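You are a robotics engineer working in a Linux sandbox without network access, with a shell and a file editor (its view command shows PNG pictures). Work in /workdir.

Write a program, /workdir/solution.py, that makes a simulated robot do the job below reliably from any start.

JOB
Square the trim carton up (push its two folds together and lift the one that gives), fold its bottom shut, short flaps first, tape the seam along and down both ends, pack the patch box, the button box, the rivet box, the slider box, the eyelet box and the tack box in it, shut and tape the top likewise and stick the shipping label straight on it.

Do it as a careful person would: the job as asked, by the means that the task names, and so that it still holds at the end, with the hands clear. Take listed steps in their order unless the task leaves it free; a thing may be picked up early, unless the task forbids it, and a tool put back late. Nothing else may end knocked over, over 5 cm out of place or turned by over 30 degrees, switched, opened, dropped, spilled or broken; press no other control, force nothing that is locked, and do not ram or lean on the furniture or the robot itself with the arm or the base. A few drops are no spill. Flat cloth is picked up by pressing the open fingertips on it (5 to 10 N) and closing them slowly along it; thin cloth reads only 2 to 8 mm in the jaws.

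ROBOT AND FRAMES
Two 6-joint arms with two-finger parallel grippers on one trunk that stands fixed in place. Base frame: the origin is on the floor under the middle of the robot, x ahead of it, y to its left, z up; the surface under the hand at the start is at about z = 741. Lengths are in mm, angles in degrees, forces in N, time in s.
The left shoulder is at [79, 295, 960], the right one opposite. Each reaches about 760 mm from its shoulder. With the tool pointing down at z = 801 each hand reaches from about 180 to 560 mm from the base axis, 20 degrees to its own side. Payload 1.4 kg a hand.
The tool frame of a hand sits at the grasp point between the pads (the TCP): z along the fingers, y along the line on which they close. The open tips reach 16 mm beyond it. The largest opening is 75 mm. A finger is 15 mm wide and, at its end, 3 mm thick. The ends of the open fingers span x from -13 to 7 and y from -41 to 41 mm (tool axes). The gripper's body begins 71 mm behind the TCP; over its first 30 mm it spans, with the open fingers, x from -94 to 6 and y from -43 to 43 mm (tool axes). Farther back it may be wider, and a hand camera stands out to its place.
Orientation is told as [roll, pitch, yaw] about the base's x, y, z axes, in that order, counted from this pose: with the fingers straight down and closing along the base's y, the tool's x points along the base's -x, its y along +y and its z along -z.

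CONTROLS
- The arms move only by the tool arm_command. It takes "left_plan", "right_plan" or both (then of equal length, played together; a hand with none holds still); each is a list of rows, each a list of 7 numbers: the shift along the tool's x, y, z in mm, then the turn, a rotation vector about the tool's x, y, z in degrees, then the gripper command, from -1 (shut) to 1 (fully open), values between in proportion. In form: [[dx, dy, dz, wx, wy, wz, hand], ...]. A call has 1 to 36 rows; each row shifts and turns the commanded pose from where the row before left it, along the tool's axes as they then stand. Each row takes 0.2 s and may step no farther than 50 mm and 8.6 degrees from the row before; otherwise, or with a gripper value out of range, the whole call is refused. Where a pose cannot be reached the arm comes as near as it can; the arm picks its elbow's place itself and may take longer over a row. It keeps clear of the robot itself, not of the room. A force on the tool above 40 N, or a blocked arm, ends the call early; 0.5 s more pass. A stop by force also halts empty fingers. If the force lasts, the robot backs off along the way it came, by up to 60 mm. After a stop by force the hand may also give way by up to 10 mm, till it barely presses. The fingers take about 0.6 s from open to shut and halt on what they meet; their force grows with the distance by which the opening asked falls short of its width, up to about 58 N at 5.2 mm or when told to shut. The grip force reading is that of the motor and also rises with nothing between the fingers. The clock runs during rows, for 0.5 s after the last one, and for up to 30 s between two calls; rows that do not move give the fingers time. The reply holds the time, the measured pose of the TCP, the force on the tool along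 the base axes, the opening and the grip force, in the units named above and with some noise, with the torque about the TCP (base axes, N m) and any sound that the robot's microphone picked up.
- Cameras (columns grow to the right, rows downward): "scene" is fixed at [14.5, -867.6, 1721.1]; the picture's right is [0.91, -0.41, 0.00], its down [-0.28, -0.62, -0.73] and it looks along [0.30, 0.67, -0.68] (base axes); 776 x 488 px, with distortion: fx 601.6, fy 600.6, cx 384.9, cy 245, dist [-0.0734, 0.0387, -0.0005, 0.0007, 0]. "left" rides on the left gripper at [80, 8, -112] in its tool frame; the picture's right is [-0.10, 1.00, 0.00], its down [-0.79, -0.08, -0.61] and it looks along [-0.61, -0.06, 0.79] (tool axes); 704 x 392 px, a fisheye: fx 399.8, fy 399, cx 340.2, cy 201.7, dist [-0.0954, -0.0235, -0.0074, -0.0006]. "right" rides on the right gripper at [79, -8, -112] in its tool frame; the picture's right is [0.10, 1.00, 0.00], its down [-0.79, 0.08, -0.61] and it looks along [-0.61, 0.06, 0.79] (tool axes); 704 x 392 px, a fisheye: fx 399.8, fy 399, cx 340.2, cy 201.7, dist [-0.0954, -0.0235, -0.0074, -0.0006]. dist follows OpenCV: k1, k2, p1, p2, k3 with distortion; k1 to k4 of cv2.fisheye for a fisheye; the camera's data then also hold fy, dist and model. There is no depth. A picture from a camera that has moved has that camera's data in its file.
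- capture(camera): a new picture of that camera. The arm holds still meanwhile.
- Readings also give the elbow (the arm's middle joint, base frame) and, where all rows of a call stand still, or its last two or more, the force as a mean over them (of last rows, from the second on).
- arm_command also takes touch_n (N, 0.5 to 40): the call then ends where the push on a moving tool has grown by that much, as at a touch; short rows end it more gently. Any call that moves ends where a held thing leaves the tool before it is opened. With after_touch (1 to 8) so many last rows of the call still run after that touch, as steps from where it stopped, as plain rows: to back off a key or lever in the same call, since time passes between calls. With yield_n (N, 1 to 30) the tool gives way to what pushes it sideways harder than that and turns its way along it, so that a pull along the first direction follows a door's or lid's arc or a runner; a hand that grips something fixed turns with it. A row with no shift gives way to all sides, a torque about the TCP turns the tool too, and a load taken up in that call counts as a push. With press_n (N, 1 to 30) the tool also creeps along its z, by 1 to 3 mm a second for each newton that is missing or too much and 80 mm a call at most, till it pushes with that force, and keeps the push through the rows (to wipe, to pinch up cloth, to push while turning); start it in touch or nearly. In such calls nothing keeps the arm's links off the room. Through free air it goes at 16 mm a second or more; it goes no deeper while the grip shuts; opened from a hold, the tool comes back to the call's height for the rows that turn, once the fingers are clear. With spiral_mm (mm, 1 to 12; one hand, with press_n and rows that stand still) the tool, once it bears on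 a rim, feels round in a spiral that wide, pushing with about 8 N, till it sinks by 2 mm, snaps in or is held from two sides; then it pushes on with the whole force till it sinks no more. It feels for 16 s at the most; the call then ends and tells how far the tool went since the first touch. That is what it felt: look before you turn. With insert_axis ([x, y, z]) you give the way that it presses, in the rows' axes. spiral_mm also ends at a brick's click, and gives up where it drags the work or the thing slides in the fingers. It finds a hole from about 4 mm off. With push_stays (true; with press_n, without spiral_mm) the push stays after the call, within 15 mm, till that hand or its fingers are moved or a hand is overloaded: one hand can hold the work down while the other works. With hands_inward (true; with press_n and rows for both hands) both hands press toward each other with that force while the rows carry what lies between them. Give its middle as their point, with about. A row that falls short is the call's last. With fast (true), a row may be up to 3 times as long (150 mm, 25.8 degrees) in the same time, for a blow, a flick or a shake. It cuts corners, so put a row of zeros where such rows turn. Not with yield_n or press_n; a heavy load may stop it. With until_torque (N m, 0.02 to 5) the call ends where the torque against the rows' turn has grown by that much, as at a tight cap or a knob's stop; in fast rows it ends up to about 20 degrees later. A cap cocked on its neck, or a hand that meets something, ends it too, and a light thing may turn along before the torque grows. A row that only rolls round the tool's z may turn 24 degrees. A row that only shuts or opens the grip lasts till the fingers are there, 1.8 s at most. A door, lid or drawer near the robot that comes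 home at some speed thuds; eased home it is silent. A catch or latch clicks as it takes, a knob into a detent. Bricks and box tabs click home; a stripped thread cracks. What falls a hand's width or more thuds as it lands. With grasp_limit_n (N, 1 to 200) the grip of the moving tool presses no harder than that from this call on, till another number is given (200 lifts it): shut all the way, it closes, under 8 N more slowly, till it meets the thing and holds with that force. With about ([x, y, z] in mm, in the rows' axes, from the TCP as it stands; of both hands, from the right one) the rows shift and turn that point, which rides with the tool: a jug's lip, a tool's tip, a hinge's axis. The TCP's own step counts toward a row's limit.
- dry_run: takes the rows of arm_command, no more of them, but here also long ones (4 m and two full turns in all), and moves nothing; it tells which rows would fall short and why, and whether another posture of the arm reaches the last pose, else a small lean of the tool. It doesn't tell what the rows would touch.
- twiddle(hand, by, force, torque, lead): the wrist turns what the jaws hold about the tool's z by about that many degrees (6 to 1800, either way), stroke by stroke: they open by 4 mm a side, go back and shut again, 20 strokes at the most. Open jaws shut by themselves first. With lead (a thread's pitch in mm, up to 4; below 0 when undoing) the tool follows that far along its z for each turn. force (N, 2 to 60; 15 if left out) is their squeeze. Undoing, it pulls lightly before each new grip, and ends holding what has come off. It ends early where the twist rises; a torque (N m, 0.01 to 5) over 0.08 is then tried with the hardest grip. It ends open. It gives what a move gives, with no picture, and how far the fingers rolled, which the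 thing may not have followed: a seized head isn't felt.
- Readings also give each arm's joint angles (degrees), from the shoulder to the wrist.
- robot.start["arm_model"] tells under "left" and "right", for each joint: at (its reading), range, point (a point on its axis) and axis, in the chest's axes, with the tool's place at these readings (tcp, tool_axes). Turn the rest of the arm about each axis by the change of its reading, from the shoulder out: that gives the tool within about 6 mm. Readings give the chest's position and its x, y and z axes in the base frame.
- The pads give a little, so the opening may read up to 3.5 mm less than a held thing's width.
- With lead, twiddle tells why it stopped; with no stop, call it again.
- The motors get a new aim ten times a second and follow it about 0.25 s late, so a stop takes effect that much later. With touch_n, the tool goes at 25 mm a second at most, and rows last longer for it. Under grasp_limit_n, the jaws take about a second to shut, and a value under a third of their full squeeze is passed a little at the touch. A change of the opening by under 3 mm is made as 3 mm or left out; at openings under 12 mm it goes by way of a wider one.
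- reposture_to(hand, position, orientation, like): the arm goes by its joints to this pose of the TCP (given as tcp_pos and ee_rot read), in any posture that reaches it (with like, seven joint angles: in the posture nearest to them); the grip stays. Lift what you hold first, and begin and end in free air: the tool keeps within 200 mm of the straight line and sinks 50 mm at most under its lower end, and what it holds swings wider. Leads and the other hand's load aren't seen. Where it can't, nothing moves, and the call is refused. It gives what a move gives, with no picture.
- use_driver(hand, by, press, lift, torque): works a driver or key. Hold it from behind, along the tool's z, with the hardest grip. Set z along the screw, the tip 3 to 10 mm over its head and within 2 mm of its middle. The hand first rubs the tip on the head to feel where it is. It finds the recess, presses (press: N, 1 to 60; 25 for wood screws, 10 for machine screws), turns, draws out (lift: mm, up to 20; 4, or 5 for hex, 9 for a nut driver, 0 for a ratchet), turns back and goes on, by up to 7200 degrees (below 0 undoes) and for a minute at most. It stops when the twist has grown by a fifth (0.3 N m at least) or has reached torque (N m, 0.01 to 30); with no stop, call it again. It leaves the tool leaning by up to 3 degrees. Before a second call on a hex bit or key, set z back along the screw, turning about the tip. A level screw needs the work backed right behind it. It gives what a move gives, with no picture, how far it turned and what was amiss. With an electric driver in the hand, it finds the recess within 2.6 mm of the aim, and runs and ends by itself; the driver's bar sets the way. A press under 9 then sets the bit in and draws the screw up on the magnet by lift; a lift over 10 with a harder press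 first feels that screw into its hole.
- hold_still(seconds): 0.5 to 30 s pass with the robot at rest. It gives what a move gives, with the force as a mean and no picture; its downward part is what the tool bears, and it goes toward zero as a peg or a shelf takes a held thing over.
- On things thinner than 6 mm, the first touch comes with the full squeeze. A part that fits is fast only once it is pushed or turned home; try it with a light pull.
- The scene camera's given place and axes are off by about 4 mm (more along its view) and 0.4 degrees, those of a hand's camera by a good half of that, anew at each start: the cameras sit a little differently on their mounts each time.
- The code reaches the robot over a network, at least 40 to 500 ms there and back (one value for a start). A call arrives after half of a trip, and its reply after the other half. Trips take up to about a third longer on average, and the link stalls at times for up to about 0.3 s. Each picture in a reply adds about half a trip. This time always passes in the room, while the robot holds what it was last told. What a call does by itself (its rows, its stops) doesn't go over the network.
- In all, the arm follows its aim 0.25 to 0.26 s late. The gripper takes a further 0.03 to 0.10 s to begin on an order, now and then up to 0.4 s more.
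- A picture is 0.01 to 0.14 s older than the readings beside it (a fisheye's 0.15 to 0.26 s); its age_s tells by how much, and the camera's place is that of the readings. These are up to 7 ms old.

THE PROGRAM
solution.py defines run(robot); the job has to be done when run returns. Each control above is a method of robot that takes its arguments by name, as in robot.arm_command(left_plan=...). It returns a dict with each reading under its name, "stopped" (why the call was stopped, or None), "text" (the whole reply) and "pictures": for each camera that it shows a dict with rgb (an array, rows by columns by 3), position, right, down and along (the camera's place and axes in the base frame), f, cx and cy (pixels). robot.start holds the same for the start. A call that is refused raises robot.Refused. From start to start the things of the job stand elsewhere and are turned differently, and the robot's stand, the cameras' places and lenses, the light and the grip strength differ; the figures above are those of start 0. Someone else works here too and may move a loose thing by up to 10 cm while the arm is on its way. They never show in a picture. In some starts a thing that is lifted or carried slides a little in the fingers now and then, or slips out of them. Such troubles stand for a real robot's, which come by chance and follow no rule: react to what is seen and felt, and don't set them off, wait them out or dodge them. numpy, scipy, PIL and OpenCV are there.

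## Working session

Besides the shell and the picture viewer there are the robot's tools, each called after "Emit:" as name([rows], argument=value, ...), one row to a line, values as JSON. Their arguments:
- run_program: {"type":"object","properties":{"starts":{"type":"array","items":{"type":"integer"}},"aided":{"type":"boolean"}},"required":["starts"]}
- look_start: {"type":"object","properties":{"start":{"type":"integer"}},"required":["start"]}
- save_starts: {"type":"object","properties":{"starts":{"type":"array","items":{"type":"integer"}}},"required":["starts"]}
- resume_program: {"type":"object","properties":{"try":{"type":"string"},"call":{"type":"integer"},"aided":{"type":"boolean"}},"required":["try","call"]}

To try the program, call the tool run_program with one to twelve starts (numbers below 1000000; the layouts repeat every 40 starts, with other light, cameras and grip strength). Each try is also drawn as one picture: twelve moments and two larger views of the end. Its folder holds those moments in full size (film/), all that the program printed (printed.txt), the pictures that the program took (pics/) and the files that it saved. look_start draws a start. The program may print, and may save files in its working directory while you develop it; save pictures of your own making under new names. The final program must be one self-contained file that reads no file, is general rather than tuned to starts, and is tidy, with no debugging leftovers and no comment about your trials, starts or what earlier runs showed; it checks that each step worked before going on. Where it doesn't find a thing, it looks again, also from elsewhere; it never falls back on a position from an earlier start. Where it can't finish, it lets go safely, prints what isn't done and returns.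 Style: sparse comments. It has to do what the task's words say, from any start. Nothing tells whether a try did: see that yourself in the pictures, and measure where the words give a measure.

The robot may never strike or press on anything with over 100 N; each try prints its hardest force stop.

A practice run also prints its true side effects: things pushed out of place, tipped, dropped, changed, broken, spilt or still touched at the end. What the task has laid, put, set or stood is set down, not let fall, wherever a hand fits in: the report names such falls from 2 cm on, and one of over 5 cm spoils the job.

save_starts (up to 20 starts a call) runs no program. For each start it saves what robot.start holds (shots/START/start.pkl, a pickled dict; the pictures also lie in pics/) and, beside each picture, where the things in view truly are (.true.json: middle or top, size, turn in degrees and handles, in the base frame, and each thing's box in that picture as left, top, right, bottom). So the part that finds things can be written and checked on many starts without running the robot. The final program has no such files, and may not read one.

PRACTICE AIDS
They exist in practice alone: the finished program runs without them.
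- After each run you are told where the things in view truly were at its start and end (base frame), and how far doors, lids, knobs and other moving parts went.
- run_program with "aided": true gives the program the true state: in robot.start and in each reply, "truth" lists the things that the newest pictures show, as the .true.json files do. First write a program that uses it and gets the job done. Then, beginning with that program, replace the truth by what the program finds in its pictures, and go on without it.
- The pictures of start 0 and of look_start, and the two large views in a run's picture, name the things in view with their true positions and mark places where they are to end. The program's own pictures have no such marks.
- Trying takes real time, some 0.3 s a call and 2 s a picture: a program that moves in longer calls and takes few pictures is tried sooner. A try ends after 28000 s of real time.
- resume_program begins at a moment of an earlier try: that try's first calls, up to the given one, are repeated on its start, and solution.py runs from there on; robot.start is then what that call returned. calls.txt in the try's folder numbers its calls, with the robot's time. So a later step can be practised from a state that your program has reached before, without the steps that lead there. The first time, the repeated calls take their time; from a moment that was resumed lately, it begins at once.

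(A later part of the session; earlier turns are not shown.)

```bash
cd /workdir && cat src/f_job.py
```

```text
# ---------------------------------------------------------------- the job

# Joint angles, left and right, that show the table from many sides and tell the arms' errors apart.
LOOKS = (((2, -1, 94, 75, 90, 2), (46, 2, 116, 31, 116, 22)), ((6, 29, 59, 77, 79, -35), (39, 29, 78, 53, 109, 11)),
         ((5, 40, 67, 75, 84, -85), (48, 1, 121, 12, 109, -11)), ((-14, 17, 134, -49, 57, -55), (6, 14, 129, 17, 25, 79)),
         ((-15, 16, 112, 63, 37, -49), (8, 35, 83, 46, 52, -64)), ((46, 32, 86, 61, 132, 66), (-16, 29, 123, -42, 33, 80)),
         ((33, 2, 128, 11, 111, 47), (-15, 14, 119, 6, 56, -57)), ((45, 13, 104, 2, 133, -23), (1, 12, 85, 64, 103, 31)),
         ((41, 11, 109, 46, 127, -95), (-34, 8, 84, 75, 89, -3)), ((34, -11, 96, 71, 83, -16), (34, -11, 96, 71, 83, -16)))
SEARCH = ((-13, -12, 108, 74, 101, 26), (-19, 28, 70, 80, 91, 95), (5, -4, 95, 78, 90, 0), (-17, 12, 75, 75, 81, -71),
          (-17, 4, 82, 67, 115, -100), (20, 12, 85, 73, 112, -62), (34, -11, 96, 71, 83, -16))
WATCH, ASIDE = (V(*LOOKS[-1][0]), V(15, -25, 80, 78, 95, -50)), V(-25, -5, 92, 70, 90, 0)
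GUN = "tape gun"

# Angle, radius, lean, jaw gap, torque and slope of the push, as the fingertips follow a flap.
# A finger only grips while it lies within some 40 degrees of the card, hence the small leans at first.
BRACE = (0, -8, 33, 75)
SHORT_FOLD = ((0, 62, 30, 75, 60, 75), (15, 62, 22, 75, 220, 60), (28, 61, 11, 75, 300, 47), (40, 60, 2, 75, 330, 37), (58, 58, 16, 75, 360, 22),
              (75, 58, 26, 75, 380, 10), (90, 60, 30, 75, 400, 0), (105, 60, 28, 73, 420, 0), (120, 60, 26, 62, 440, 0),
              (135, 60, 24, 50, 400, 0), (146, 60, 20, 40, 260, 0), (158, 60, 12, 28, 140, 0))
LONG_FOLD = ((0, 66, 32, 75, 80, 75), (10, 66, 28, 75, 240, 70), (20, 66, 20, 75, 360, 62), (30, 66, 20, 75, 430, 54), (42, 64, 25, 75, 470, 44),
             (53, 62, 28, 75, 480, 34), (64, 61, 30, 75, 480, 24), (76, 60, 31, 75, 480, 14), (90, 60, 30, 75, 520, 2))

# Across the seam and height of each box's inner lower edge, and its roll while it is set down.
# Two stacks in the middle leave the short flaps room to be bent in.
SLOTS = dict(zip(BOXES, ((-12, 0, 14), (7, 0, 4), (-15, 36, 8), (9, 34, 4), (-16, 66, 5), (10, 64, 4))))


class Job:
    def __init__(self, robot):
        self.arms = Arms(robot)
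        self.carton = self.table = self.label = self.gun = self.gun_home = self.gun_held = None
        self.boxes, self.taken_at = {}, {}
        self.handled, self.loose, self.work_edge, self.strips = None, (), 300, 0
        self.lost_over_carton = self.taped = self.label_tried = False

    # ------------------------------------------------------------ looking

    def survey(self):
        arms, views = self.arms, []
        arms.room.update(unknown=[block((500, 0, 760), (350, 700, 75))], leaflet=[block((760, 0, 860), (140, 400, 140))])
        for left, right in LOOKS:
            arms.travel(left=V(*left), right=V(*right), grip=OPEN, still=2, margin=20)
            views += [arms.picture(s) for s in SIDES]
        arms.correct(fit_errors(arms.nominal, views))
        arms.gain = {s: white_balance([view for view in views if view.side == s]) for s in SIDES}
        for view in views:
            view.gain, (view.p, view.R) = arms.gain[view.side], camera_pose(arms.nominal[view.side], view, arms.error[view.side])
        note("survey", keep=("survey", views))
        self.table = Table(views)
        arms.room["leaflet"] = [find_leaflet(views) or arms.room["leaflet"][0]]
        self.label = self.look_for("label", partial(find_label, table=self.table), "right", views)
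        arms.room["feeder"] = feeder_blocks(self.label)
        self.look_for_gun(views)
        for name in reversed(BOXES):
            self.look_for_box(name, views)
        self.expect(self.look_for("carton", find_flat_carton, "right", views))
        del arms.room["unknown"]
        note("found", self, check=views)

    def look_for(self, name, find, first, views=()):
        """Finds a thing in some pictures, or else in more that one hand and then the other takes of the table."""
        views = list(views)
        found = views and find(views)
        for s in (first, OTHER[first]):
            if not found:
                self.park(OTHER[s])
                for joints in SEARCH:
                    self.arms.travel(grip=OPEN, still=2, **{s: V(*joints)})
                    views.append(self.arms.picture(s))
                note("search %s" % name, keep=("search", views, name))
                found = find(views)
        if not found:
            raise Failed("the %s is not to be seen" % name)
        return found

    def expect(self, carton):
        self.carton = carton
        self.arms.room["carton"] = carton.panels()

    def watch(self, looks=1):
        """Looks at the carton from above and takes over where and how it stands."""
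        views, fit = [], (0, None)
        for k, joints in enumerate(WATCH, 1):
            if fit[0] < 0.19:
                self.arms.travel(grip=OPEN, still=2, left=joints, right=joints)
                views += [self.arms.picture(s) for s in SIDES]
                fit = fit_carton(views, self.carton, self.loose) if k >= looks else fit
        if fit[0] < 0.19:
            fit = max(fit, fit_carton(views, self.carton, self.loose, wide=True), key=lambda fit: fit[0])
        evident, carton = fit
        note("watch", keep=("carton", views, self.carton, self.loose), found=carton)
        if evident < 0.1:
            raise Failed("the carton is not to be seen")
        self.expect(carton)
        return carton

    def park(self, s):
        if np.abs(self.arms.aim(s) - PARK).max() > 5:
            self.arms.travel(**{s: PARK})

    def put_back(self, s):
        """Sets what a hand holds down where it was taken."""
        arms = self.arms
        for away in (V(15, 0, 70), V(45, 0, 30), V(-30, 0, 40)):
            with suppress(Failed):
                arms.go(step=15, **{s: (arms.pose(s)[0] + away, arms.pose(s)[1])})
            with suppress(Failed):
                arms.travel(speed=0.7, **{s: raised(self.taken_at[s], 45)})
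                arms.release(s)
                arms.go(step=12, **{s: raised(self.taken_at[s], 2)})
            if arms.holds[s] is None:
                return
        raise Failed("a held thing cannot be set down")

    def let_go(self):
        """Puts back what the hands hold, opens them and draws back those that are down among the things."""
        arms = self.arms
        if self.carton:
            self.expect(self.carton)
        for s in sorted(SIDES, key=lambda s: arms.holds[s] is not None):
            if arms.holds[s] is not None:
                self.put_back(s)
            arms.release(s)
            if arms.clearance({side: arms.aim(side) for side in SIDES}, [s]) < 15 or arms.point(s, TIP)[2] < TABLE + 90:
                arms.go(rows=3, **{s: (*arms.pose(s), max(arms.grip[s], opening(arms.width(s) + 15)))})
                arms.go(step=15, **{s: arms.first_in_reach(s, back(arms.pose(s), 55), raised(arms.pose(s), 55), arms.pose(s))})

    def recover(self):
        """After a mishap: frees the hands, and looks again at the carton and at what was being handled."""
        if self.handled in BOXES and self.carton.end[2] > 0.5:
            self.lost_over_carton |= distance([V(*self.arms.pose("left")[0][:2], TABLE + 50)], [self.carton.body()]) < 10
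        self.let_go()
        if "unknown" in self.arms.room:
            return
        self.watch(2 if self.loose else 1)
        if self.handled == GUN:
            self.look_for_gun()
        elif self.handled:
            self.look_for_box(self.handled)
        self.handled = None

    # ------------------------------------------------------------ squaring and moving the carton

    def squaring_room(self, carton, *without):
        """The room for squaring the carton where it lies, and the pitch that keeps the right hand off the feeder."""
        arms = self.arms
        outline = np.array([carton.centre + carton.seam * u + carton.end * v for u in range(-208, 209, 52) for v in (-135, 0, 135)])
        with arms.supposing(OPEN, "carton", "table", *without):
            room = min(distance(outline, sum(arms.room.values(), [])), arms.ease("left", Squaring(carton).key_poses("left")), 22)
            right, pitch = arms.easiest("right", ((pitch, Squaring(carton, pitch).key_poses("right")) for pitch in range(0, -43, -6)), min(room, 14))
        return min(room, right), pitch or 0

    def squaring_place(self, *without):
        def merit(carton):
            (room, pitch), (x, y, _) = self.squaring_room(carton, *without), carton.centre
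            return room + pitch / 5 - abs(carton.yaw) / 2 - abs(x - 400) / 20 - max((y + 100) / 10, (-100 - y) / 30)

        places = [(x, y) for x in range(400, 309, -15) for y in range(-140, -19, 15) if x == 400 or x - 70 > self.table.near]
        return max((self.carton.rested(place, lying(yaw)) for place in places for yaw in (0, 5, -5)), key=merit)

    def centre_flat_carton(self):
        """Sees to it that the flat carton lies where both hands get at its folds; tells whether it does."""
        goal = self.squaring_place()
        enough = min(14, self.squaring_room(goal)[0] - 3)
        for drags in range(5):
            carton, room = self.carton, self.squaring_room(self.carton)[0]
            note("flat carton from %s %.0f room %s to %s %.0f room %s" % (I(carton.centre), carton.yaw, I(self.squaring_room(carton)), I(goal.centre), goal.yaw, I(self.squaring_room(goal))))
            if abs(carton.yaw) < 10 and carton.centre[0] < 425 and room > enough - 3 * drags:
                return True
            self.drag(goal)
        return False

    def drag(self, goal):
        """Drags the flat carton under two fingertips."""
        arms, carton = self.arms, self.carton
        lag = {s: np.zeros(3) for s in SIDES}

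        def slant(s, near):
            """The room, and the best pitches at the start and at the goal, of a fingertip that is set near toward the robot."""
            rooms, pitches = zip(*(max((min(15, arms.ease(s, [Squaring(at).on_top(s, near, pitch, h)[0] for h in (0, 55)])) - abs(pitch) / 20, pitch)
                                       for pitch in (0, -12, -24, 12, 24)) for at in (carton, goal)))
            return min(rooms), (near, pitches)

        def pressing(at, f, force, h=8):
            aims = {s: Squaring(at).on_top(s, near, np.interp(f, (0, 1), pitches), h) for s, (near, pitches) in how.items()}
            return {s: arms.bend(s, pose, lag[s] - EZ * force, tip) for s, (pose, tip) in aims.items()}

        with arms.supposing(SHUT, "carton", "table"):
            how = {s: best(slant(s, near) for near in (0, 35, -20, -35)) for s in SIDES}
        arms.travel(grip=SHUT, **pressing(carton, 0, 0, 55))
        arms.room["carton"] = []
        arms.go(step=12, **pressing(carton, 0, 8))
        for f in (0.15, 0.35, 0.55, 0.75, 0.9, 1, 1):
            at = carton.rested(carton.centre + (goal.centre - carton.centre) * f, lying(carton.yaw + (goal.yaw - carton.yaw) * f * f))
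            arms.go(step=12, **pressing(at, f * f, 8))
            felt = {s: 0.25 * lag[s] + 0.75 * arms.force(s, TIP) * V(1, 1, 0) for s in SIDES}
            pinch = at.seam * (at.seam @ (felt["left"] - felt["right"])) / 2
            lag.update({s: np.clip(felt[s] - pinch * SIGN[s], -7, 7) for s in SIDES})
            note("drag %.1f lag %s %s" % (f, *lag.values()), self)
        lag.update({s: np.zeros(3) for s in SIDES})
        arms.go(step=12, **pressing(goal, 1, 0, 55))
        self.expect(goal)
        self.watch()

    def squeeze(self, plan, left, right, push, down=(4, 0), step=8):
        """Both hands push toward each other; returns the height of the right fingertip."""
        arms = self.arms
        arms.go(step=step, **{s: arms.bend(s, pose, plan.right * SIGN[s] * push - EZ * weight, point)
                              for s, (pose, point), weight in zip(SIDES, (left, right), down)})
        note("both %d" % push, self, plan.pivot, plan.right)
        return arms.point("right", right[1])[2]

    def lead(self, plan, angle, right):
        torque = min(700, 100 + 20 * (angle - self.carton.shear))
        push = torque * (LONG + SHORT * cos(angle)) / (2 * LONG * SHORT * sin(angle))
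        self.squeeze(plan, plan.left_fold(), right, push, (6, torque / (2 * LONG)))
        plan.butt(self.arms.point("left", TIP))

    def open_up(self):
        """Squeezes the folds of the flat carton till it gives, and leads the right one up and over."""
        arms, plan = self.arms, Squaring(self.carton, self.squaring_room(self.carton)[1])
        arms.travel(left=plan.left_fold(14, 45)[0], right=plan.right_fold(20, 45)[0], grip=SHUT, margin=20)
        arms.room["carton"] = []
        self.squeeze(plan, plan.left_fold(12), plan.right_fold(20), 0, (3, 2), 15)
        plan.butt(arms.point("left", TIP))
        self.squeeze(plan, plan.left_fold(), plan.right_fold(0), 5, (5, 1))
        lifted = self.squeeze(plan, plan.left_fold(), plan.right_fold(0, 34), 8)
        for push in range(12, 33, 4):
            if self.squeeze(plan, plan.left_fold(), plan.right_fold(0, 34), push, step=5) > lifted + 9:
                break
        for row in plan.ARC:
            self.lead(plan, row[0], plan.arc(*row))
        arms.go(left=[plan.left_fold()[0], plan.left_fold(15, 5)[0], plan.left_fold(40, 40)[0]], step=12,
                right=[plan.arc(90, -16, -17)[0], plan.arc(60, 0, -5, 10)[0], plan.arc(55, 0, -5, 50)[0]])
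        self.expect(Carton(self.carton.centre, self.carton.R, 55).rested(plan.pivot - plan.right * (LONG - SHORT * cos(55)), self.carton.R))

    def overbend(self):
        """Bends the half-open carton past square, so that it springs back to square."""
        arms, shear, plan = self.arms, self.carton.shear, Squaring(self.carton)
        arms.travel(left=plan.left_fold(14, 45)[0], right=plan.astride(shear, off=22, up=25)[0], grip={"left": SHUT, "right": OPEN}, margin=20)
        arms.room["carton"] = []
        self.squeeze(plan, plan.left_fold(12), plan.astride(shear, off=18), 0, (3, 0), 15)
        plan.butt(arms.point("left", TIP))
        for angle in [*np.arange(shear, 95, 14), 100, 108]:
            self.lead(plan, angle, plan.astride(angle))

        def press(angle, push, down, off=0, up=0):
            pose, point = plan.astride(angle, plan.PRESSER, off, up)
            return arms.bend("right", pose, -plan.right * push - EZ * down, point)

        arms.go(left=[plan.left_fold(45, 25)[0], plan.left_fold(120, 70)[0]], right=press(110, 2, 6), step=20)
        arms.go(right=[press(angle, 2.5, 10) for angle in (112, 123, 135)], step=8)
        note("over", self, plan.pivot, plan.right)
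        arms.go(right=arms.cmd["right"], rows=12)
        arms.go(right=[press(122, 0, 3), press(105, 0, 0, 5, 4), press(90, 0, 0, 15, 15), press(80, 0, 0, 25, 65)], step=12)
        self.expect(Carton(self.carton.centre, self.carton.R, 87).rested(plan.pivot - plan.right * LONG, self.carton.R))

    def square_up(self):
        for _ in range(6):
            if self.carton.shear > 78:
                return
            if self.carton.shear > 30:
                self.overbend()
            elif self.centre_flat_carton():
                self.open_up()
            self.watch()
        raise Failed("the carton does not stay square")

    def clamp(self, axis, place, R):
        """The least room that a carry leaves with the best grips of both hands, and that carry."""
        clamp = Clamp(self.carton, axis, place, R)
        with self.arms.supposing(SHUT, "carton"):
            rooms, clamp.how = zip(*(self.arms.easiest(s, clamp.options(s), 18 if self.carton.R[2, 1] < -0.5 and self.carton.flaps.max() < 45 else 99) for s in SIDES))
        note("clamp %s %s" % (np.round(rooms), clamp.how))
        return min(rooms), clamp

    def carry(self, clamp):
        arms = self.arms

        def poses(stages):
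            hands = {s: [(clamp.hand(s, carton, *how, off), force) for carton, off, force in stages] for s, how in zip(SIDES, clamp.how)}
            return {s: [arms.bend(s, pose, (EZ * 0.055 - out) * force, tip) for (pose, out, tip), force in hands[s]] for s in SIDES}

        arms.travel(grip=SHUT, **{s: way[0] for s, way in poses([(clamp.start, 35, 0)]).items()})
        arms.room["carton"] = []
        arms.go(step=10, **poses([(clamp.start, 0, 0), (clamp.start, 0, 10)]))
        for way in (clamp.way[:5], clamp.way[5:]):
            arms.go(step=14, **poses([(carton, 0, 10) for carton in way]))
            note("carry", self, clamp=clamp)
        arms.go(step=12, **poses([(clamp.way[-1], 0, 0), (clamp.way[-1], 35, 0)]))
        self.expect(self.carton.rested(clamp.way[-1].centre, clamp.way[-1].R))
        self.watch()

    def bring(self, place, R, within=20, askew=6):
        """Carries the carton to a place between both hands; at a steep slant they take it by its long walls."""
        for _ in range(4):
            if self.carton.near(place, R, within, askew):
                return
            if self.carton.yaw < 44:
                room, clamp = self.clamp(0, place, R)
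            else:
                room, clamp = self.clamp(1, place, R) if R[1, 0] < cos(30) else self.clamp(1, (420, -25), upright(37))
            if room < -4:
                break
            self.carry(clamp)
        raise Failed("the hands cannot carry the carton from where it is")

    def stand_on_its_top(self):
        if self.carton.end[2] < 0.5:
            self.bring((430, -15), lying(0))
        self.bring((380, -10), upright(0), 30, 10)

    def turn_over(self):
        """Two quarter turns away from the robot."""
        self.loose = ()
        if self.carton.end[2] > 0.5:
            self.bring((435, 0), upright(0))
        if self.carton.end[2] > -0.5:
            self.bring((415, 0), turn(EY, 90) @ upright(0))
        self.bring((380, 15), turn(EY, 180) @ upright(0), 30, 10)
        self.expect(self.carton.other_end())

    def slide(self, place, yaw):
        """Slides the open carton by a long flap; tells whether the hand gets at it."""
        arms, carton = self.arms, self.carton
        way = [carton.rested(carton.centre[:2] * (1 - f) + V(*place) * f, upright(carton.yaw * (1 - f) + yaw * f)) for f in np.linspace(0, 1, 9)]
        with arms.supposing(opening(45), "carton"):
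            if abs(carton.flaps[2]) > 12 or arms.ease("left", [back(nip(carton), 75), *map(nip, way)]) < 2:
                return False
        arms.travel(left=back(nip(carton), 75), right=ASIDE, grip=opening(45))
        arms.go(left=nip(carton), step=20)
        arms.jaws("left", SHUT, grasp_limit_n=200)
        arms.room["carton"] = []
        arms.go(left=[nip(c) for c in way[1:]], step=15)
        arms.reach("left", nip(way[-1]), 2, tolerance=4)
        arms.jaws("left", opening(45))
        arms.go(left=back(arms.cmd["left"], 80))
        self.expect(way[-1])
        self.watch()
        return True

    def settle(self, place, yaw, within, askew):
        """Sees to it that the standing carton is at a place."""
        for _ in range(3):
            if self.carton.near(place, upright(yaw), within, askew) or not self.slide(place, yaw):
                break
        self.bring(place, upright(yaw), within, askew)

    # ------------------------------------------------------------ folding

    def fold(self, flaps, tilts, plan, away):
        """Each hand in turn folds a flap, pushing as much harder as it lags, while the other braces the wall across."""
        arms, carton = self.arms, self.carton
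        flaps, tilts = dict(zip(SIDES, flaps)), dict(zip(SIDES, tilts))

        def touch(s, row, off=0):
            return fingertip_on_flap(carton, flaps[s], *row[:4], np.interp(row[0], (45, 90), tilts[s]), off)

        rows, forces = {"left": BRACE, "right": plan[0]}, dict.fromkeys(SIDES, np.zeros(3))
        arms.travel(grip=OPEN, **{s: touch(s, rows[s], 28)[0] for s in SIDES})
        note("at the flaps", self)
        arms.room["carton"] = []
        for other, s in OTHER.items():
            out, extra = carton.hinge(flaps[s])[1], V(0.5, 0)
            if rows[s] == BRACE:
                arms.go(step=15, **{s: [touch(s, row, 12)[0] for row in (BRACE, plan[0])]})
            for rows[s] in plan:
                angle, radius, _, _, torque, slope = rows[s]
                into_and_along = np.array([-out * cos(angle - less) - EZ * sin(angle - less) for less in (4, 94)])
                forces[s] = (-out * sin(slope) - EZ * cos(slope)) * torque / (radius * sin(angle + slope)) + extra @ into_and_along
                forces[other] = forces[other] * EZ - out * (forces[s] @ out) * (angle < 100)
                aims = {hand: touch(hand, rows[hand]) for hand in SIDES}
                arms.go(step=9, **{hand: arms.bend(hand, pose, forces[hand], tip) for hand, (pose, tip) in aims.items()})
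                extra = np.clip(extra + 0.75 * into_and_along @ (arms.force(s, aims[s][1]) - forces[s]), (0, -1.5), (13 - torque / radius, 2.5))
                note("fold %d extra %.1f %.1f" % (angle, *extra) + "".join(" %s in %d up %d" % (h[0], *((arms.point(h, t) - p[0] - p[1] @ t) @ V(-carton.hinge(flaps[h])[1], EZ).T)) for h, (p, t) in aims.items()), self)
        arms.go(rows=10, **arms.cmd)
        arms.go(step=12, **{s: [touch(s, row)[0] for row in away] for s in SIDES})

    def fold_short_flaps(self):
        self.settle((385, 10), -3, 40, 16)
        self.loose, self.taped, self.strips = (1, 3), False, 0
        self.fold((1, 3), ((28, 14), (28, 14)), SHORT_FOLD, ((120, 60, 26, 70), (90, 61, 30, 75), (60, 64, 38, 75), (30, 120, 50, 75)))
        self.carton.flaps[[1, 3]] = 95
        self.expect(self.carton)
        if self.watch(2).flaps[[1, 3]].min() < 83:
            raise Failed("a short flap springs back")

    def taping_place(self):
        """At this slant both arms have room, and the gun passes the label's feeder."""
        return (423, max(-56, footprint(self.arms.room["feeder"])[:, 1].max() + 155)), 52

    def fold_long_flaps(self):
        self.loose = (0, 2)
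        self.settle(*self.taping_place(), 14, 3.5)
        self.fold((0, 2), ((42, 39), (12, 3)), LONG_FOLD, ((70, 64, 35, 75), (45, 68, 42, 75), (25, 125, 42, 75)))
        self.carton.flaps[[0, 2]] = 50
        self.expect(self.carton)
        if self.watch(2).flaps[[0, 2]].min() < 40:
            raise Failed("a long flap springs back")
```

```bash
cd /workdir && cat src/b_arms.py src/b_shapes.py
```

```text
# ---------------------------------------------------------------- arms

STIFFNESS = V(80, 80, 80, 10, 10, 10) * 1000
FRICTION = V(0.6, 1.0, 1.0, 0.25, 0.15, 0.15) * 1000
SLACK = V(0.25, 0.62, 0.2, 0.2, 0.25, 0.25)
PLAY = V(-0.45, -0.05, -0.03, -0.06, -0.03, -0.14)
PARK = V(-60, 10, 85, 60, 90, 0)
TIP = V(-3, 0, 16)


def block(centre, half, R=np.eye(3)):
    return np.asarray(centre, float), R, np.asarray(half, float)


def back(pose, by, *grip):
    return (pose[0] - pose[1][:, 2] * by, pose[1], *grip)


def shifted(pose, by):
    return (pose[0] + by, *pose[1:])


def raised(pose, by):
    return shifted(pose, EZ * by)


def opening(width):
    return min(OPEN, width / 37.5 - 1)


def hand_spheres(width):
    """Rows of x, y, z and radius that cover the hand, in its tool frame."""
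    S = []
    for z in (13, -3, -20, -38, -57):
        thick = 1.5 + (16 - z) * 0.155
        for x in np.linspace(6 - thick * 1.3, -10 - (16 - z) * 0.93, 2 + (16 - z) // 22):
            S += [(x, s * (width / 2 + thick), z, thick) for s in (1, -1)]
    S += [(x, y, -86, 16) for x in np.linspace(-80, -8, 4) for y in (-29, 0, 29)]
    S += [(-44, 0, z, 42) for z in (-130, -165)]
    S += [(25, 0, -110, 12), (50, 0, -115, 12), (87, 0, -121, 34)]
    return np.array(S, float)


class Arms:
    """Moves the arms in true coordinates; a pose is (position, rotation[, grip])."""

    def __init__(self, robot):
        self.robot = robot
        self.last = robot.start
        chest = np.array(robot.start["chest position"])
        self.nominal, self.kin = ({s: Kin(robot.start["arm_model"][s], chest) for s in SIDES} for _ in range(2))
        self.sent = {s: self.reading(s) for s in SIDES}
        self.grip = {s: opening(self.width(s)) for s in SIDES}
        self.slack = {s: np.zeros(6) for s in SIDES}
        self.holds, self.load, self.weight, self.gain = {}, {}, {}, {}
        for s in SIDES:
            self.release(s)
        self.room = {"table": [block((700, 0, TABLE - 100), (560, 1500, 100))],
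                     "fixed": [block((42, 0, 765), (131, 430, 108)), block((960, 0, 1000), (100, 900, 300)), block((-48, 0, 1200), (45, 45, 400))]}
        self.correct({s: np.zeros(15) for s in SIDES})

    @contextmanager
    def supposing(self, grip, *without):
        """For planning: the fingers stand at grip, and some things don't count as obstacles."""
        room, grips = self.room, self.grip
        self.room, self.grip = {name: group for name, group in room.items() if name not in without}, dict.fromkeys(SIDES, grip)
        try:
            yield
        finally:
            self.room, self.grip = room, grips

    def correct(self, errors):
        self.error = errors
        for s, e in errors.items():
            self.kin[s].base, self.kin[s].lim = e[6:9], self.nominal[s].lim + e[:6, None] + V(2, -2)
        self.cmd = {s: self.kin[s].chain(self.aim(s))[:2] for s in SIDES}

    def reading(self, s):
        return np.array(self.last[s + "_tcp_pos"], float), rpy(*self.last[s + "_ee_rot"])

    def width(self, s):
        return self.last[s + "_grip_width"]

    def motors(self, s, pose):
        return self.nominal[s].ik(*pose, np.array(self.last[s + "_joint angles"])[Kin.J])[0]

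    def droop(self, s, q):
        """How far the motors give under what the hand carries."""
        weight, point = self.weight[s]
        return np.degrees(-weight * self.lever(s, q, point)[2] / STIFFNESS) if weight else 0.0

    def true(self, s, motors):
        q = motors + self.error[s][:6]
        return q + self.kin[s].sag(q)

    def aim(self, s):
        q = self.true(s, self.motors(s, self.sent[s]))
        return q + self.droop(s, q)

    def q(self, s):
        motors = self.motors(s, self.reading(s))
        return self.true(s, motors) + PLAY * (self.motors(s, self.sent[s]) - motors)

    def pose(self, s):
        return self.kin[s].chain(self.q(s))[:2]

    def point(self, s, point):
        p, R = self.pose(s)
        return p + R @ point

    def solve(self, s, p, R):
        """Joint angles for a pose, or None."""
        q = self.kin[s].rough(p, R)
        if q is None or self.kin[s].margin(q) < -0.5:
            return None
        q, miss = self.kin[s].ik(p, R, q)
        return q if miss < 0.5 else None

    def first_in_reach(self, s, *poses):
        return next((pose for pose in poses if self.solve(s, *pose) is not None), poses[-1])

    def ease(self, s, poses, floor=-99):
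        """The least room, in the joints and around the arm, along a row of poses; gives up at floor."""
        qs = [self.kin[s].rough(*pose[:2]) for pose in poses]
        least = min(-99 if q is None else min(self.kin[s].margin(q), q[2] - 22) for q in qs)
        for q in qs:
            if least > floor:
                least = min(least, 2 * self.clearance({OTHER[s]: PARK, s: q}, [s]))
        return least

    def easiest(self, s, options, enough=99):
        """Of (choice, poses) pairs, the room and the choice of the first with enough room, else of the one with most."""
        best = -99, None
        for choice, poses in options:
            room = self.ease(s, poses, best[0]) if best[0] < enough else -99
            if room > best[0]:
                best = room, choice
        return best

    def lever(self, s, q, point):
        _, R, J = self.kin[s].jac(q)
        return J[:3] + np.cross(J[3:].T, R @ point).T

    def force(self, s, point):
        """The force that the hand exerts at a point of the tool, from how far the joints lag."""
        q = self.true(s, self.motors(s, self.reading(s)))
        torque = STIFFNESS * np.radians(self.aim(s) - q)
        return np.linalg.lstsq(self.lever(s, q, point).T / FRICTION[:, None], torque / FRICTION, rcond=None)[0]

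    def bend(self, s, pose, force, point):
        """The command that brings the soft arm to a pose while it exerts a force there."""
        q = self.solve(s, pose[0], pose[1])
        if q is None:
            raise Failed("a pose is out of reach")
        kin = self.kin[s]
        q = np.clip(q + np.degrees(self.lever(s, q, point).T @ force / STIFFNESS), kin.lim[:, 0] + 1, kin.lim[:, 1] - 1)
        return (*kin.chain(q)[:2], *pose[2:])

    def play(self, paths, **options):
        """Sends one row for each pose."""
        orders = {s: [] for s in paths}
        for s, path in paths.items():
            q = self.aim(s)
            for p, R, _ in path:
                before, (q, miss) = q, self.kin[s].ik(p, R, q)
                if miss > 1.5:
                    raise Failed("a pose is out of reach")
                self.slack[s] = np.clip(self.slack[s] + q - before, -SLACK, SLACK)
                orders[s].append(self.nominal[s].chain(q - self.error[s][:6] - self.kin[s].sag(q) - self.droop(s, q))[:2])
        first = 0
        while first < max(map(len, paths.values())):
            plans = {s + "_plan": [] for s in paths}
            for s, path in paths.items():
                for (p, R), (*pose, grip) in zip(orders[s][first:first + 36], path[first:first + 36]):
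                    p0, R0 = self.sent[s]
                    row = np.r_[R0.T @ (p - p0), rotvec(R0.T @ R)]
                    row *= min(1, 49.5 / (norm(row[:3]) + 1e-9), 8.5 / (norm(row[3:]) + 1e-9)) * (norm(row) > 0.2)
                    plans[s + "_plan"].append([*row.tolist(), float(np.clip(grip, SHUT, OPEN))])
                    self.sent[s] = p0 + R0 @ row[:3], R0 @ from_rotvec(row[3:])
                    self.cmd[s], self.grip[s] = tuple(pose), grip
            self.last = self.robot.arm_command(**plans, **options)
            stopped = self.last["stopped"] or ("held back" if "would meet" in self.last["text"] else "")
            if stopped:
                self.sent.update({s: self.reading(s) for s in SIDES if s in paths or s in stopped})
                self.correct(self.error)
            if "robot's body" in self.last["text"]:
                _, _, trunk = self.room["fixed"][0]
                trunk[0] += 4
            slipped = re.search(r"row (\d+) \((\w+) hand\): the held thing left", stopped)
            for s, width in self.holds.items():
                if width is not None and (self.width(s) < width - 7 or slipped and slipped[2] == s):
                    self.release(s)
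                    raise Failed("a held thing slipped out of the fingers")
            if stopped and not slipped:
                raise (Failed if self.last["stopped"] else HeldBack)("an arm was stopped")
            first += max(int(slipped[1]) - 1, 0) if slipped else 36

    def release(self, s):
        self.holds[s], self.load[s], self.weight[s] = None, np.zeros((0, 4)), (0.0, np.zeros(3))

    def go(self, step=30, rows=1, **options):
        """Straight lines through the poses given under left and right, in step with each other."""
        ways = {s: options.pop(s) for s in SIDES if s in options}
        ways = {s: w if isinstance(w, list) else [w] for s, w in ways.items()}
        at = {s: (*self.cmd[s], self.grip[s]) for s in ways}
        paths = {s: [] for s in ways}
        for k in range(max(map(len, ways.values()))):
            to = {s: (*w[min(k, len(w) - 1)], at[s][2])[:3] for s, w in ways.items()}
            spin = {s: rotvec(at[s][1].T @ to[s][1]) for s in ways}
            n = max([rows] + [math.ceil(max(norm(to[s][0] - at[s][0]) / step, norm(spin[s]) / min(8, step / 2))) for s in ways])
            for s in ways:
                paths[s] += [(at[s][0] + (to[s][0] - at[s][0]) * i / n, at[s][1] @ from_rotvec(spin[s] * i / n), to[s][2])
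                             for i in range(1, n + 1)]
            at = to
        self.play(paths, **options)

    def reach(self, s, pose, tries=1, step=15, tolerance=1.5):
        """Goes straight to a pose, making up for each joint's lag and friction; returns by how much it was missed."""
        goal = self.solve(s, pose[0], pose[1])
        if goal is None:
            raise Failed("a pose is out of reach")
        for _ in range(tries):
            way = goal - self.q(s)
            lead = (SLACK * np.clip(way / 0.3, -1, 1) - self.slack[s]) * (way * self.slack[s] < 0.5 * SLACK * np.abs(way)) * (np.abs(way) > 0.12)
            order = goal + np.clip(self.aim(s) - self.q(s) + 0.8 * lead, -3, 3)
            self.go(step=step, rows=2, **{s: (*self.kin[s].chain(order)[:2], *pose[2:])})
            miss = self.pose(s)[0] - pose[0]
            if norm(miss) < tolerance:
                break
        return miss

    def jaws(self, s, grip, **options):
        self.go(rows=3, **{s: (*self.cmd[s], grip)}, **options)
        return self.width(s)

    def spheres(self, s, q):
        p, R, joints, axs = self.kin[s].chain(q)
        hand = np.vstack([hand_spheres(37.5 * (self.grip[s] + 1)), self.load[s]])
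        links = np.vstack([joints[4] + axs[4] * 22, (joints[3] + joints[4]) / 2, np.linspace(joints[3], joints[2], 7),
                           np.linspace(joints[2], joints[1], 5)[1:], [joints[0] + EZ * z for z in (-10, -70)]])
        return np.vstack([hand[:, :3] @ R.T + p, links]), np.r_[hand[:, 3], np.full(len(links), 38)]

    def clearance(self, qs, moving):
        boxes = [b for group in self.room.values() for b in group]
        centre, turned, half = (np.array(a) for a in zip(*boxes))
        body = {s: self.spheres(s, q) for s, q in qs.items()}
        (P, r), (Q, t) = body["left"], body["right"]
        least = (cdist(P, Q) - r[:, None] - t).min() - 20
        for s in moving:
            P, r = body[s]
            outside = np.abs(np.einsum("bpi,bij->bpj", P[:-2] - centre[:, None], turned)) - half[:, None]
            least = min(least, (np.linalg.norm(np.maximum(outside, 0), axis=2) - r[:-2]).min(),
                        (cdist(P[:-13], P[-6:]) - r[:-13, None] - r[-6:]).min())
        return least

    def route(self, goals, margin, tries):
        """A smooth curve in joint space that keeps clear of the room and the other arm."""
        now = {s: self.aim(s) for s in SIDES}
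        ends = [self.clearance(now, goals), self.clearance({**now, **goals}, goals)]
        if ends[1] < 0:
            return None
        rng = np.random.default_rng(0)
        for attempt in range(tries):
            spread = V(22, 14, 22, 35, 35, 30) * min(1.5, attempt / 30)
            knots = {s: np.array([now[s], *np.clip([now[s] + (q - now[s]) * f + rng.normal(size=6) * spread for f in (1 / 3, 2 / 3)],
                                                  self.kin[s].lim[:, 0] + 4, self.kin[s].lim[:, 1] - 4), q]) for s, q in goals.items()}

            def curve(t, knots=knots):
                return {s: V((1 - t) ** 3, 3 * t * (1 - t) ** 2, 3 * t * t * (1 - t), t ** 3) @ k for s, k in knots.items()}

            if all(self.clearance({**now, **curve(t)}, goals) >= min(margin, ends[0] - 3 + 100 * t, ends[1] - 3 + 100 * (1 - t))
                   for t in (np.arange(1, 37) * 17 % 37) / 37):
                return curve
        return None

    def travel(self, speed=1.0, margin=28, grip=None, still=0, **targets):
        """Moves through free air to poses or joint angles; a new grip is taken on the way."""
        goals = {s: t if isinstance(t, np.ndarray) else self.solve(s, t[0], t[1]) for s, t in targets.items()}
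        if any(q is None for q in goals.values()):
            raise Failed("a pose is out of reach")
        grips = {s: self.grip[s] if grip is None else grip[s] if isinstance(grip, dict) else grip for s in goals}
        self.grip.update({s: max(self.grip[s], g) for s, g in grips.items()})
        curve = self.route(goals, margin, 150 if len(goals) > 1 else 500)
        if curve is None and len(goals) > 1:
            for s, q in goals.items():
                self.travel(speed, margin, grips[s], still, **{s: q})
            return
        if curve is None:
            self.go(rows=3, **{s: (*self.cmd[s], grips[s]) for s in goals})
            curve = self.route(goals, margin / 2, 500)
        if curve is None:
            raise Failed("no free way for the arm")
        fine = np.linspace(0, 1, 41)
        poses = [[self.kin[s].chain(q)[:2] for s, q in curve(t).items()] for t in fine]
        length = np.cumsum([0] + [1e-6 + max(max(norm(b[0] - a[0]) / 44, norm(rotvec(a[1].T @ b[1])) / 7.5) for a, b in zip(*pair))
                                  for pair in zip(poses, poses[1:])])
        pace = np.ones(math.ceil(length[-1] / speed) + 1)
        pace[[0, -1]] = 0.5
        times = np.r_[np.interp(np.cumsum(pace) / pace.sum() * length[-1], length, fine), np.ones(still)]
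        self.play({s: [(*self.kin[s].chain(curve(t)[s])[:2], grips[s]) for t in times] for s in goals})
        # The summed-up rows drift from the robot's own aim; free air shows by how much.
        for s in goals:
            if not self.weight[s][0]:
                summed = self.motors(s, self.sent[s])
                drift = self.motors(s, self.reading(s)) + self.slack[s] - summed
                note("WARN drift %s %s" % (s, drift) if np.abs(drift).max() > 1.5 else "")
                self.sent[s] = self.nominal[s].chain(summed + drift * (1 if np.abs(drift).max() > 2 else 0.2))[:2]
        self.correct(self.error)

    def picture(self, camera):
        reply = self.robot.capture(camera=camera)
        self.last = {**self.last, **reply}
        cam = Cam(reply["pictures"][camera])
        if camera in SIDES:
            p, R = self.reading(camera)
            cam.side, cam.joints, cam.gain = camera, self.q(camera) - self.error[camera][:6], self.gain.get(camera)
            cam.mount = R.T @ (cam.p - p), R.T @ cam.R
            cam.p, cam.R = camera_pose(self.nominal[camera], cam, self.error[camera])
        cam.robot = np.vstack([np.column_stack(self.spheres(s, self.q(s))) for s in SIDES if s != camera])
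        return cam

    def gaze(self, s, eye, at, spin=0):
        """Joint angles that put a hand camera at eye, with the point at above the fingertips in its picture."""
        R = turn(at - eye, spin) @ axes(at - eye, EZ * (at - eye)[2]) @ turn(EY, 22)
        return self.solve(s, eye - R @ V(80, 8 * SIGN[s], -112), R)


def camera_pose(kin, cam, error):
    p, R = kin.chain(cam.joints + error[:6])[:2]
    return p + error[6:9] + R @ (cam.mount[0] + error[9:12]), R @ from_rotvec(error[12:]) @ cam.mount[1]


# ---------------------------------------------------------------- the things' shapes

LONG, SHORT, BOARD = 121.5, 86.5, 1.75
HINGE, FLAP = (50.5, 47.0, 50.5, 47.0), (85.0, 87.5, 85.0, 87.5)
BOXES = {"patch box": V(68, 50, 36), "button box": V(65, 45, 34), "rivet box": V(60, 42, 30),
         "slider box": V(60, 42, 30), "eyelet box": V(55, 40, 28), "tack box": V(55, 40, 28)}
LABEL, FEEDER_TOP = V(76, 44), 815.0
GUN_HEIGHT, ROLLER, HUB = 769.0, V(173, -36, 0), V(61, 26.5, 26)


def upright(yaw):
    """A carton's axes with the worked end on top; at yaw 0 the seam runs along y."""
    return rz(yaw) @ np.column_stack([EY, -EX, EZ])


def lying(yaw):
    """A carton's axes with the worked end toward the robot."""
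    return rz(yaw) @ np.column_stack([EY, -EZ, -EX])


def heading(v):
    return math.degrees(math.atan2(v[1], v[0]))


class Carton:
    """R's columns run along the seam, across it and toward the end being worked on.

    Walls 0 to 3 face -R[:, 1], R[:, 0], R[:, 1] and -R[:, 0]; flaps 0 to 3 are theirs at that end, 4 to 7 at the other.
    """

    def __init__(self, centre, R, shear=90.0, flaps=(0,) * 8):
        self.centre, self.R, self.shear, self.flaps = np.array(centre, float), R, shear, np.array(flaps, float)
        self.seam, self.across, self.end = R.T
        self.yaw = heading(rz(-90) @ self.seam)

    def panels(self):
        """Centre, axes and half sizes of the four walls and eight flaps."""
        slant = self.seam * cos(self.shear) + self.across * sin(self.shear)
        walls, flaps = [], [None] * 8
        for i, (out, run, half) in enumerate(((-SHORT * slant, self.seam, LONG), (LONG * self.seam, slant, SHORT),
                                              (SHORT * slant, -self.seam, LONG), (-LONG * self.seam, -slant, SHORT))):
            inward = np.cross(self.end, run)
            walls.append(block(self.centre + out, (half, HINGE[i], BOARD), np.column_stack([run, self.end, inward])))
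            for k, way in ((i, self.end), (i + 4, -self.end)):
                up = way * cos(self.flaps[k]) + inward * sin(self.flaps[k])
                flaps[k] = block(self.centre + out + way * HINGE[i] + up * FLAP[i] / 2, (half - 3, FLAP[i] / 2, BOARD),
                                 np.column_stack([run, up, np.cross(run, up)]))
        return walls + flaps

    def rested(self, place, R, lift=0.0):
        """The same carton, set on the table elsewhere."""
        moved = Carton(V(*place[:2], 0), R, self.shear, self.flaps)
        moved.centre[2] = TABLE + 1 + lift - min(c[2] - np.abs(T[2]) @ half for c, T, half in moved.panels())
        return moved

    def other_end(self):
        return Carton(self.centre, self.R @ np.diag([1, -1, -1]), 180 - self.shear, self.flaps[[6, 5, 4, 7, 2, 1, 0, 3]])

    def hinge(self, i):
        """The middle of a flap's crease on the standing carton, and the way out of its wall."""
        centre, R, _ = self.panels()[i]
        return centre + EZ * HINGE[i], -R[:, 2]

    def near(self, place, R, within, askew):
        return norm(self.centre[:2] - place) < within and norm(rotvec(R @ self.R.T)) < askew

    def body(self):
        return block(self.centre, (LONG, SHORT, HINGE[0]), self.R)

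    def top(self):
        return self.centre + EZ * (HINGE[0] + BOARD)


def box_at(box, spot, yaw):
    return block(V(*spot, TABLE + box[2][2]), box[2], rz(yaw))


def on_table(box):
    return box_at(box, box[0][:2], heading(box[1][:, 0]))


def is_tipped(box):
    return box[2][2] > box[2].min()


def gun_blocks(origin, R):
    """The gun's origin lies 65 mm ahead of the middle of its handle; R's columns run ahead, toward the roll and up."""
    return [block(origin + R @ V(*at), half, R) for at, half in
            (((-62, 0, 0), (63, 12, 16)), ((61, 28, 0), (56, 56, 29)), ((140, -15, 0), (43, 32, 29)))]


def feeder_blocks(label):
    """The feeder, and some room around the label; its R has the first column along its short side, pointing off the feeder."""
    centre, R = label
    return [block(V(*centre[:2], TABLE + 36) - R[:, 0] * 61, (55, 57, 37), R), block(V(*centre[:2], FEEDER_TOP - 4), (28, 44, 10), R)]


def footprint(blocks):
    """The corners, the middles of the sides and the centres of level blocks, halfway up."""
    return np.array([centre + R @ (half * V(i, j, 0)) for centre, R, half in blocks for i in (1, 0, -1) for j in (1, 0, -1)]).reshape(-1, 3)


def distance(points, blocks):
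    return min((np.linalg.norm(np.maximum(np.abs((np.asarray(points) - centre) @ R) - half, 0), axis=1).min(initial=999)
                for centre, R, half in blocks), default=999)


def apart(these, those):
    """The gap between two groups of level blocks."""
    return min(distance(footprint(these), those), distance(footprint(those), these))
```

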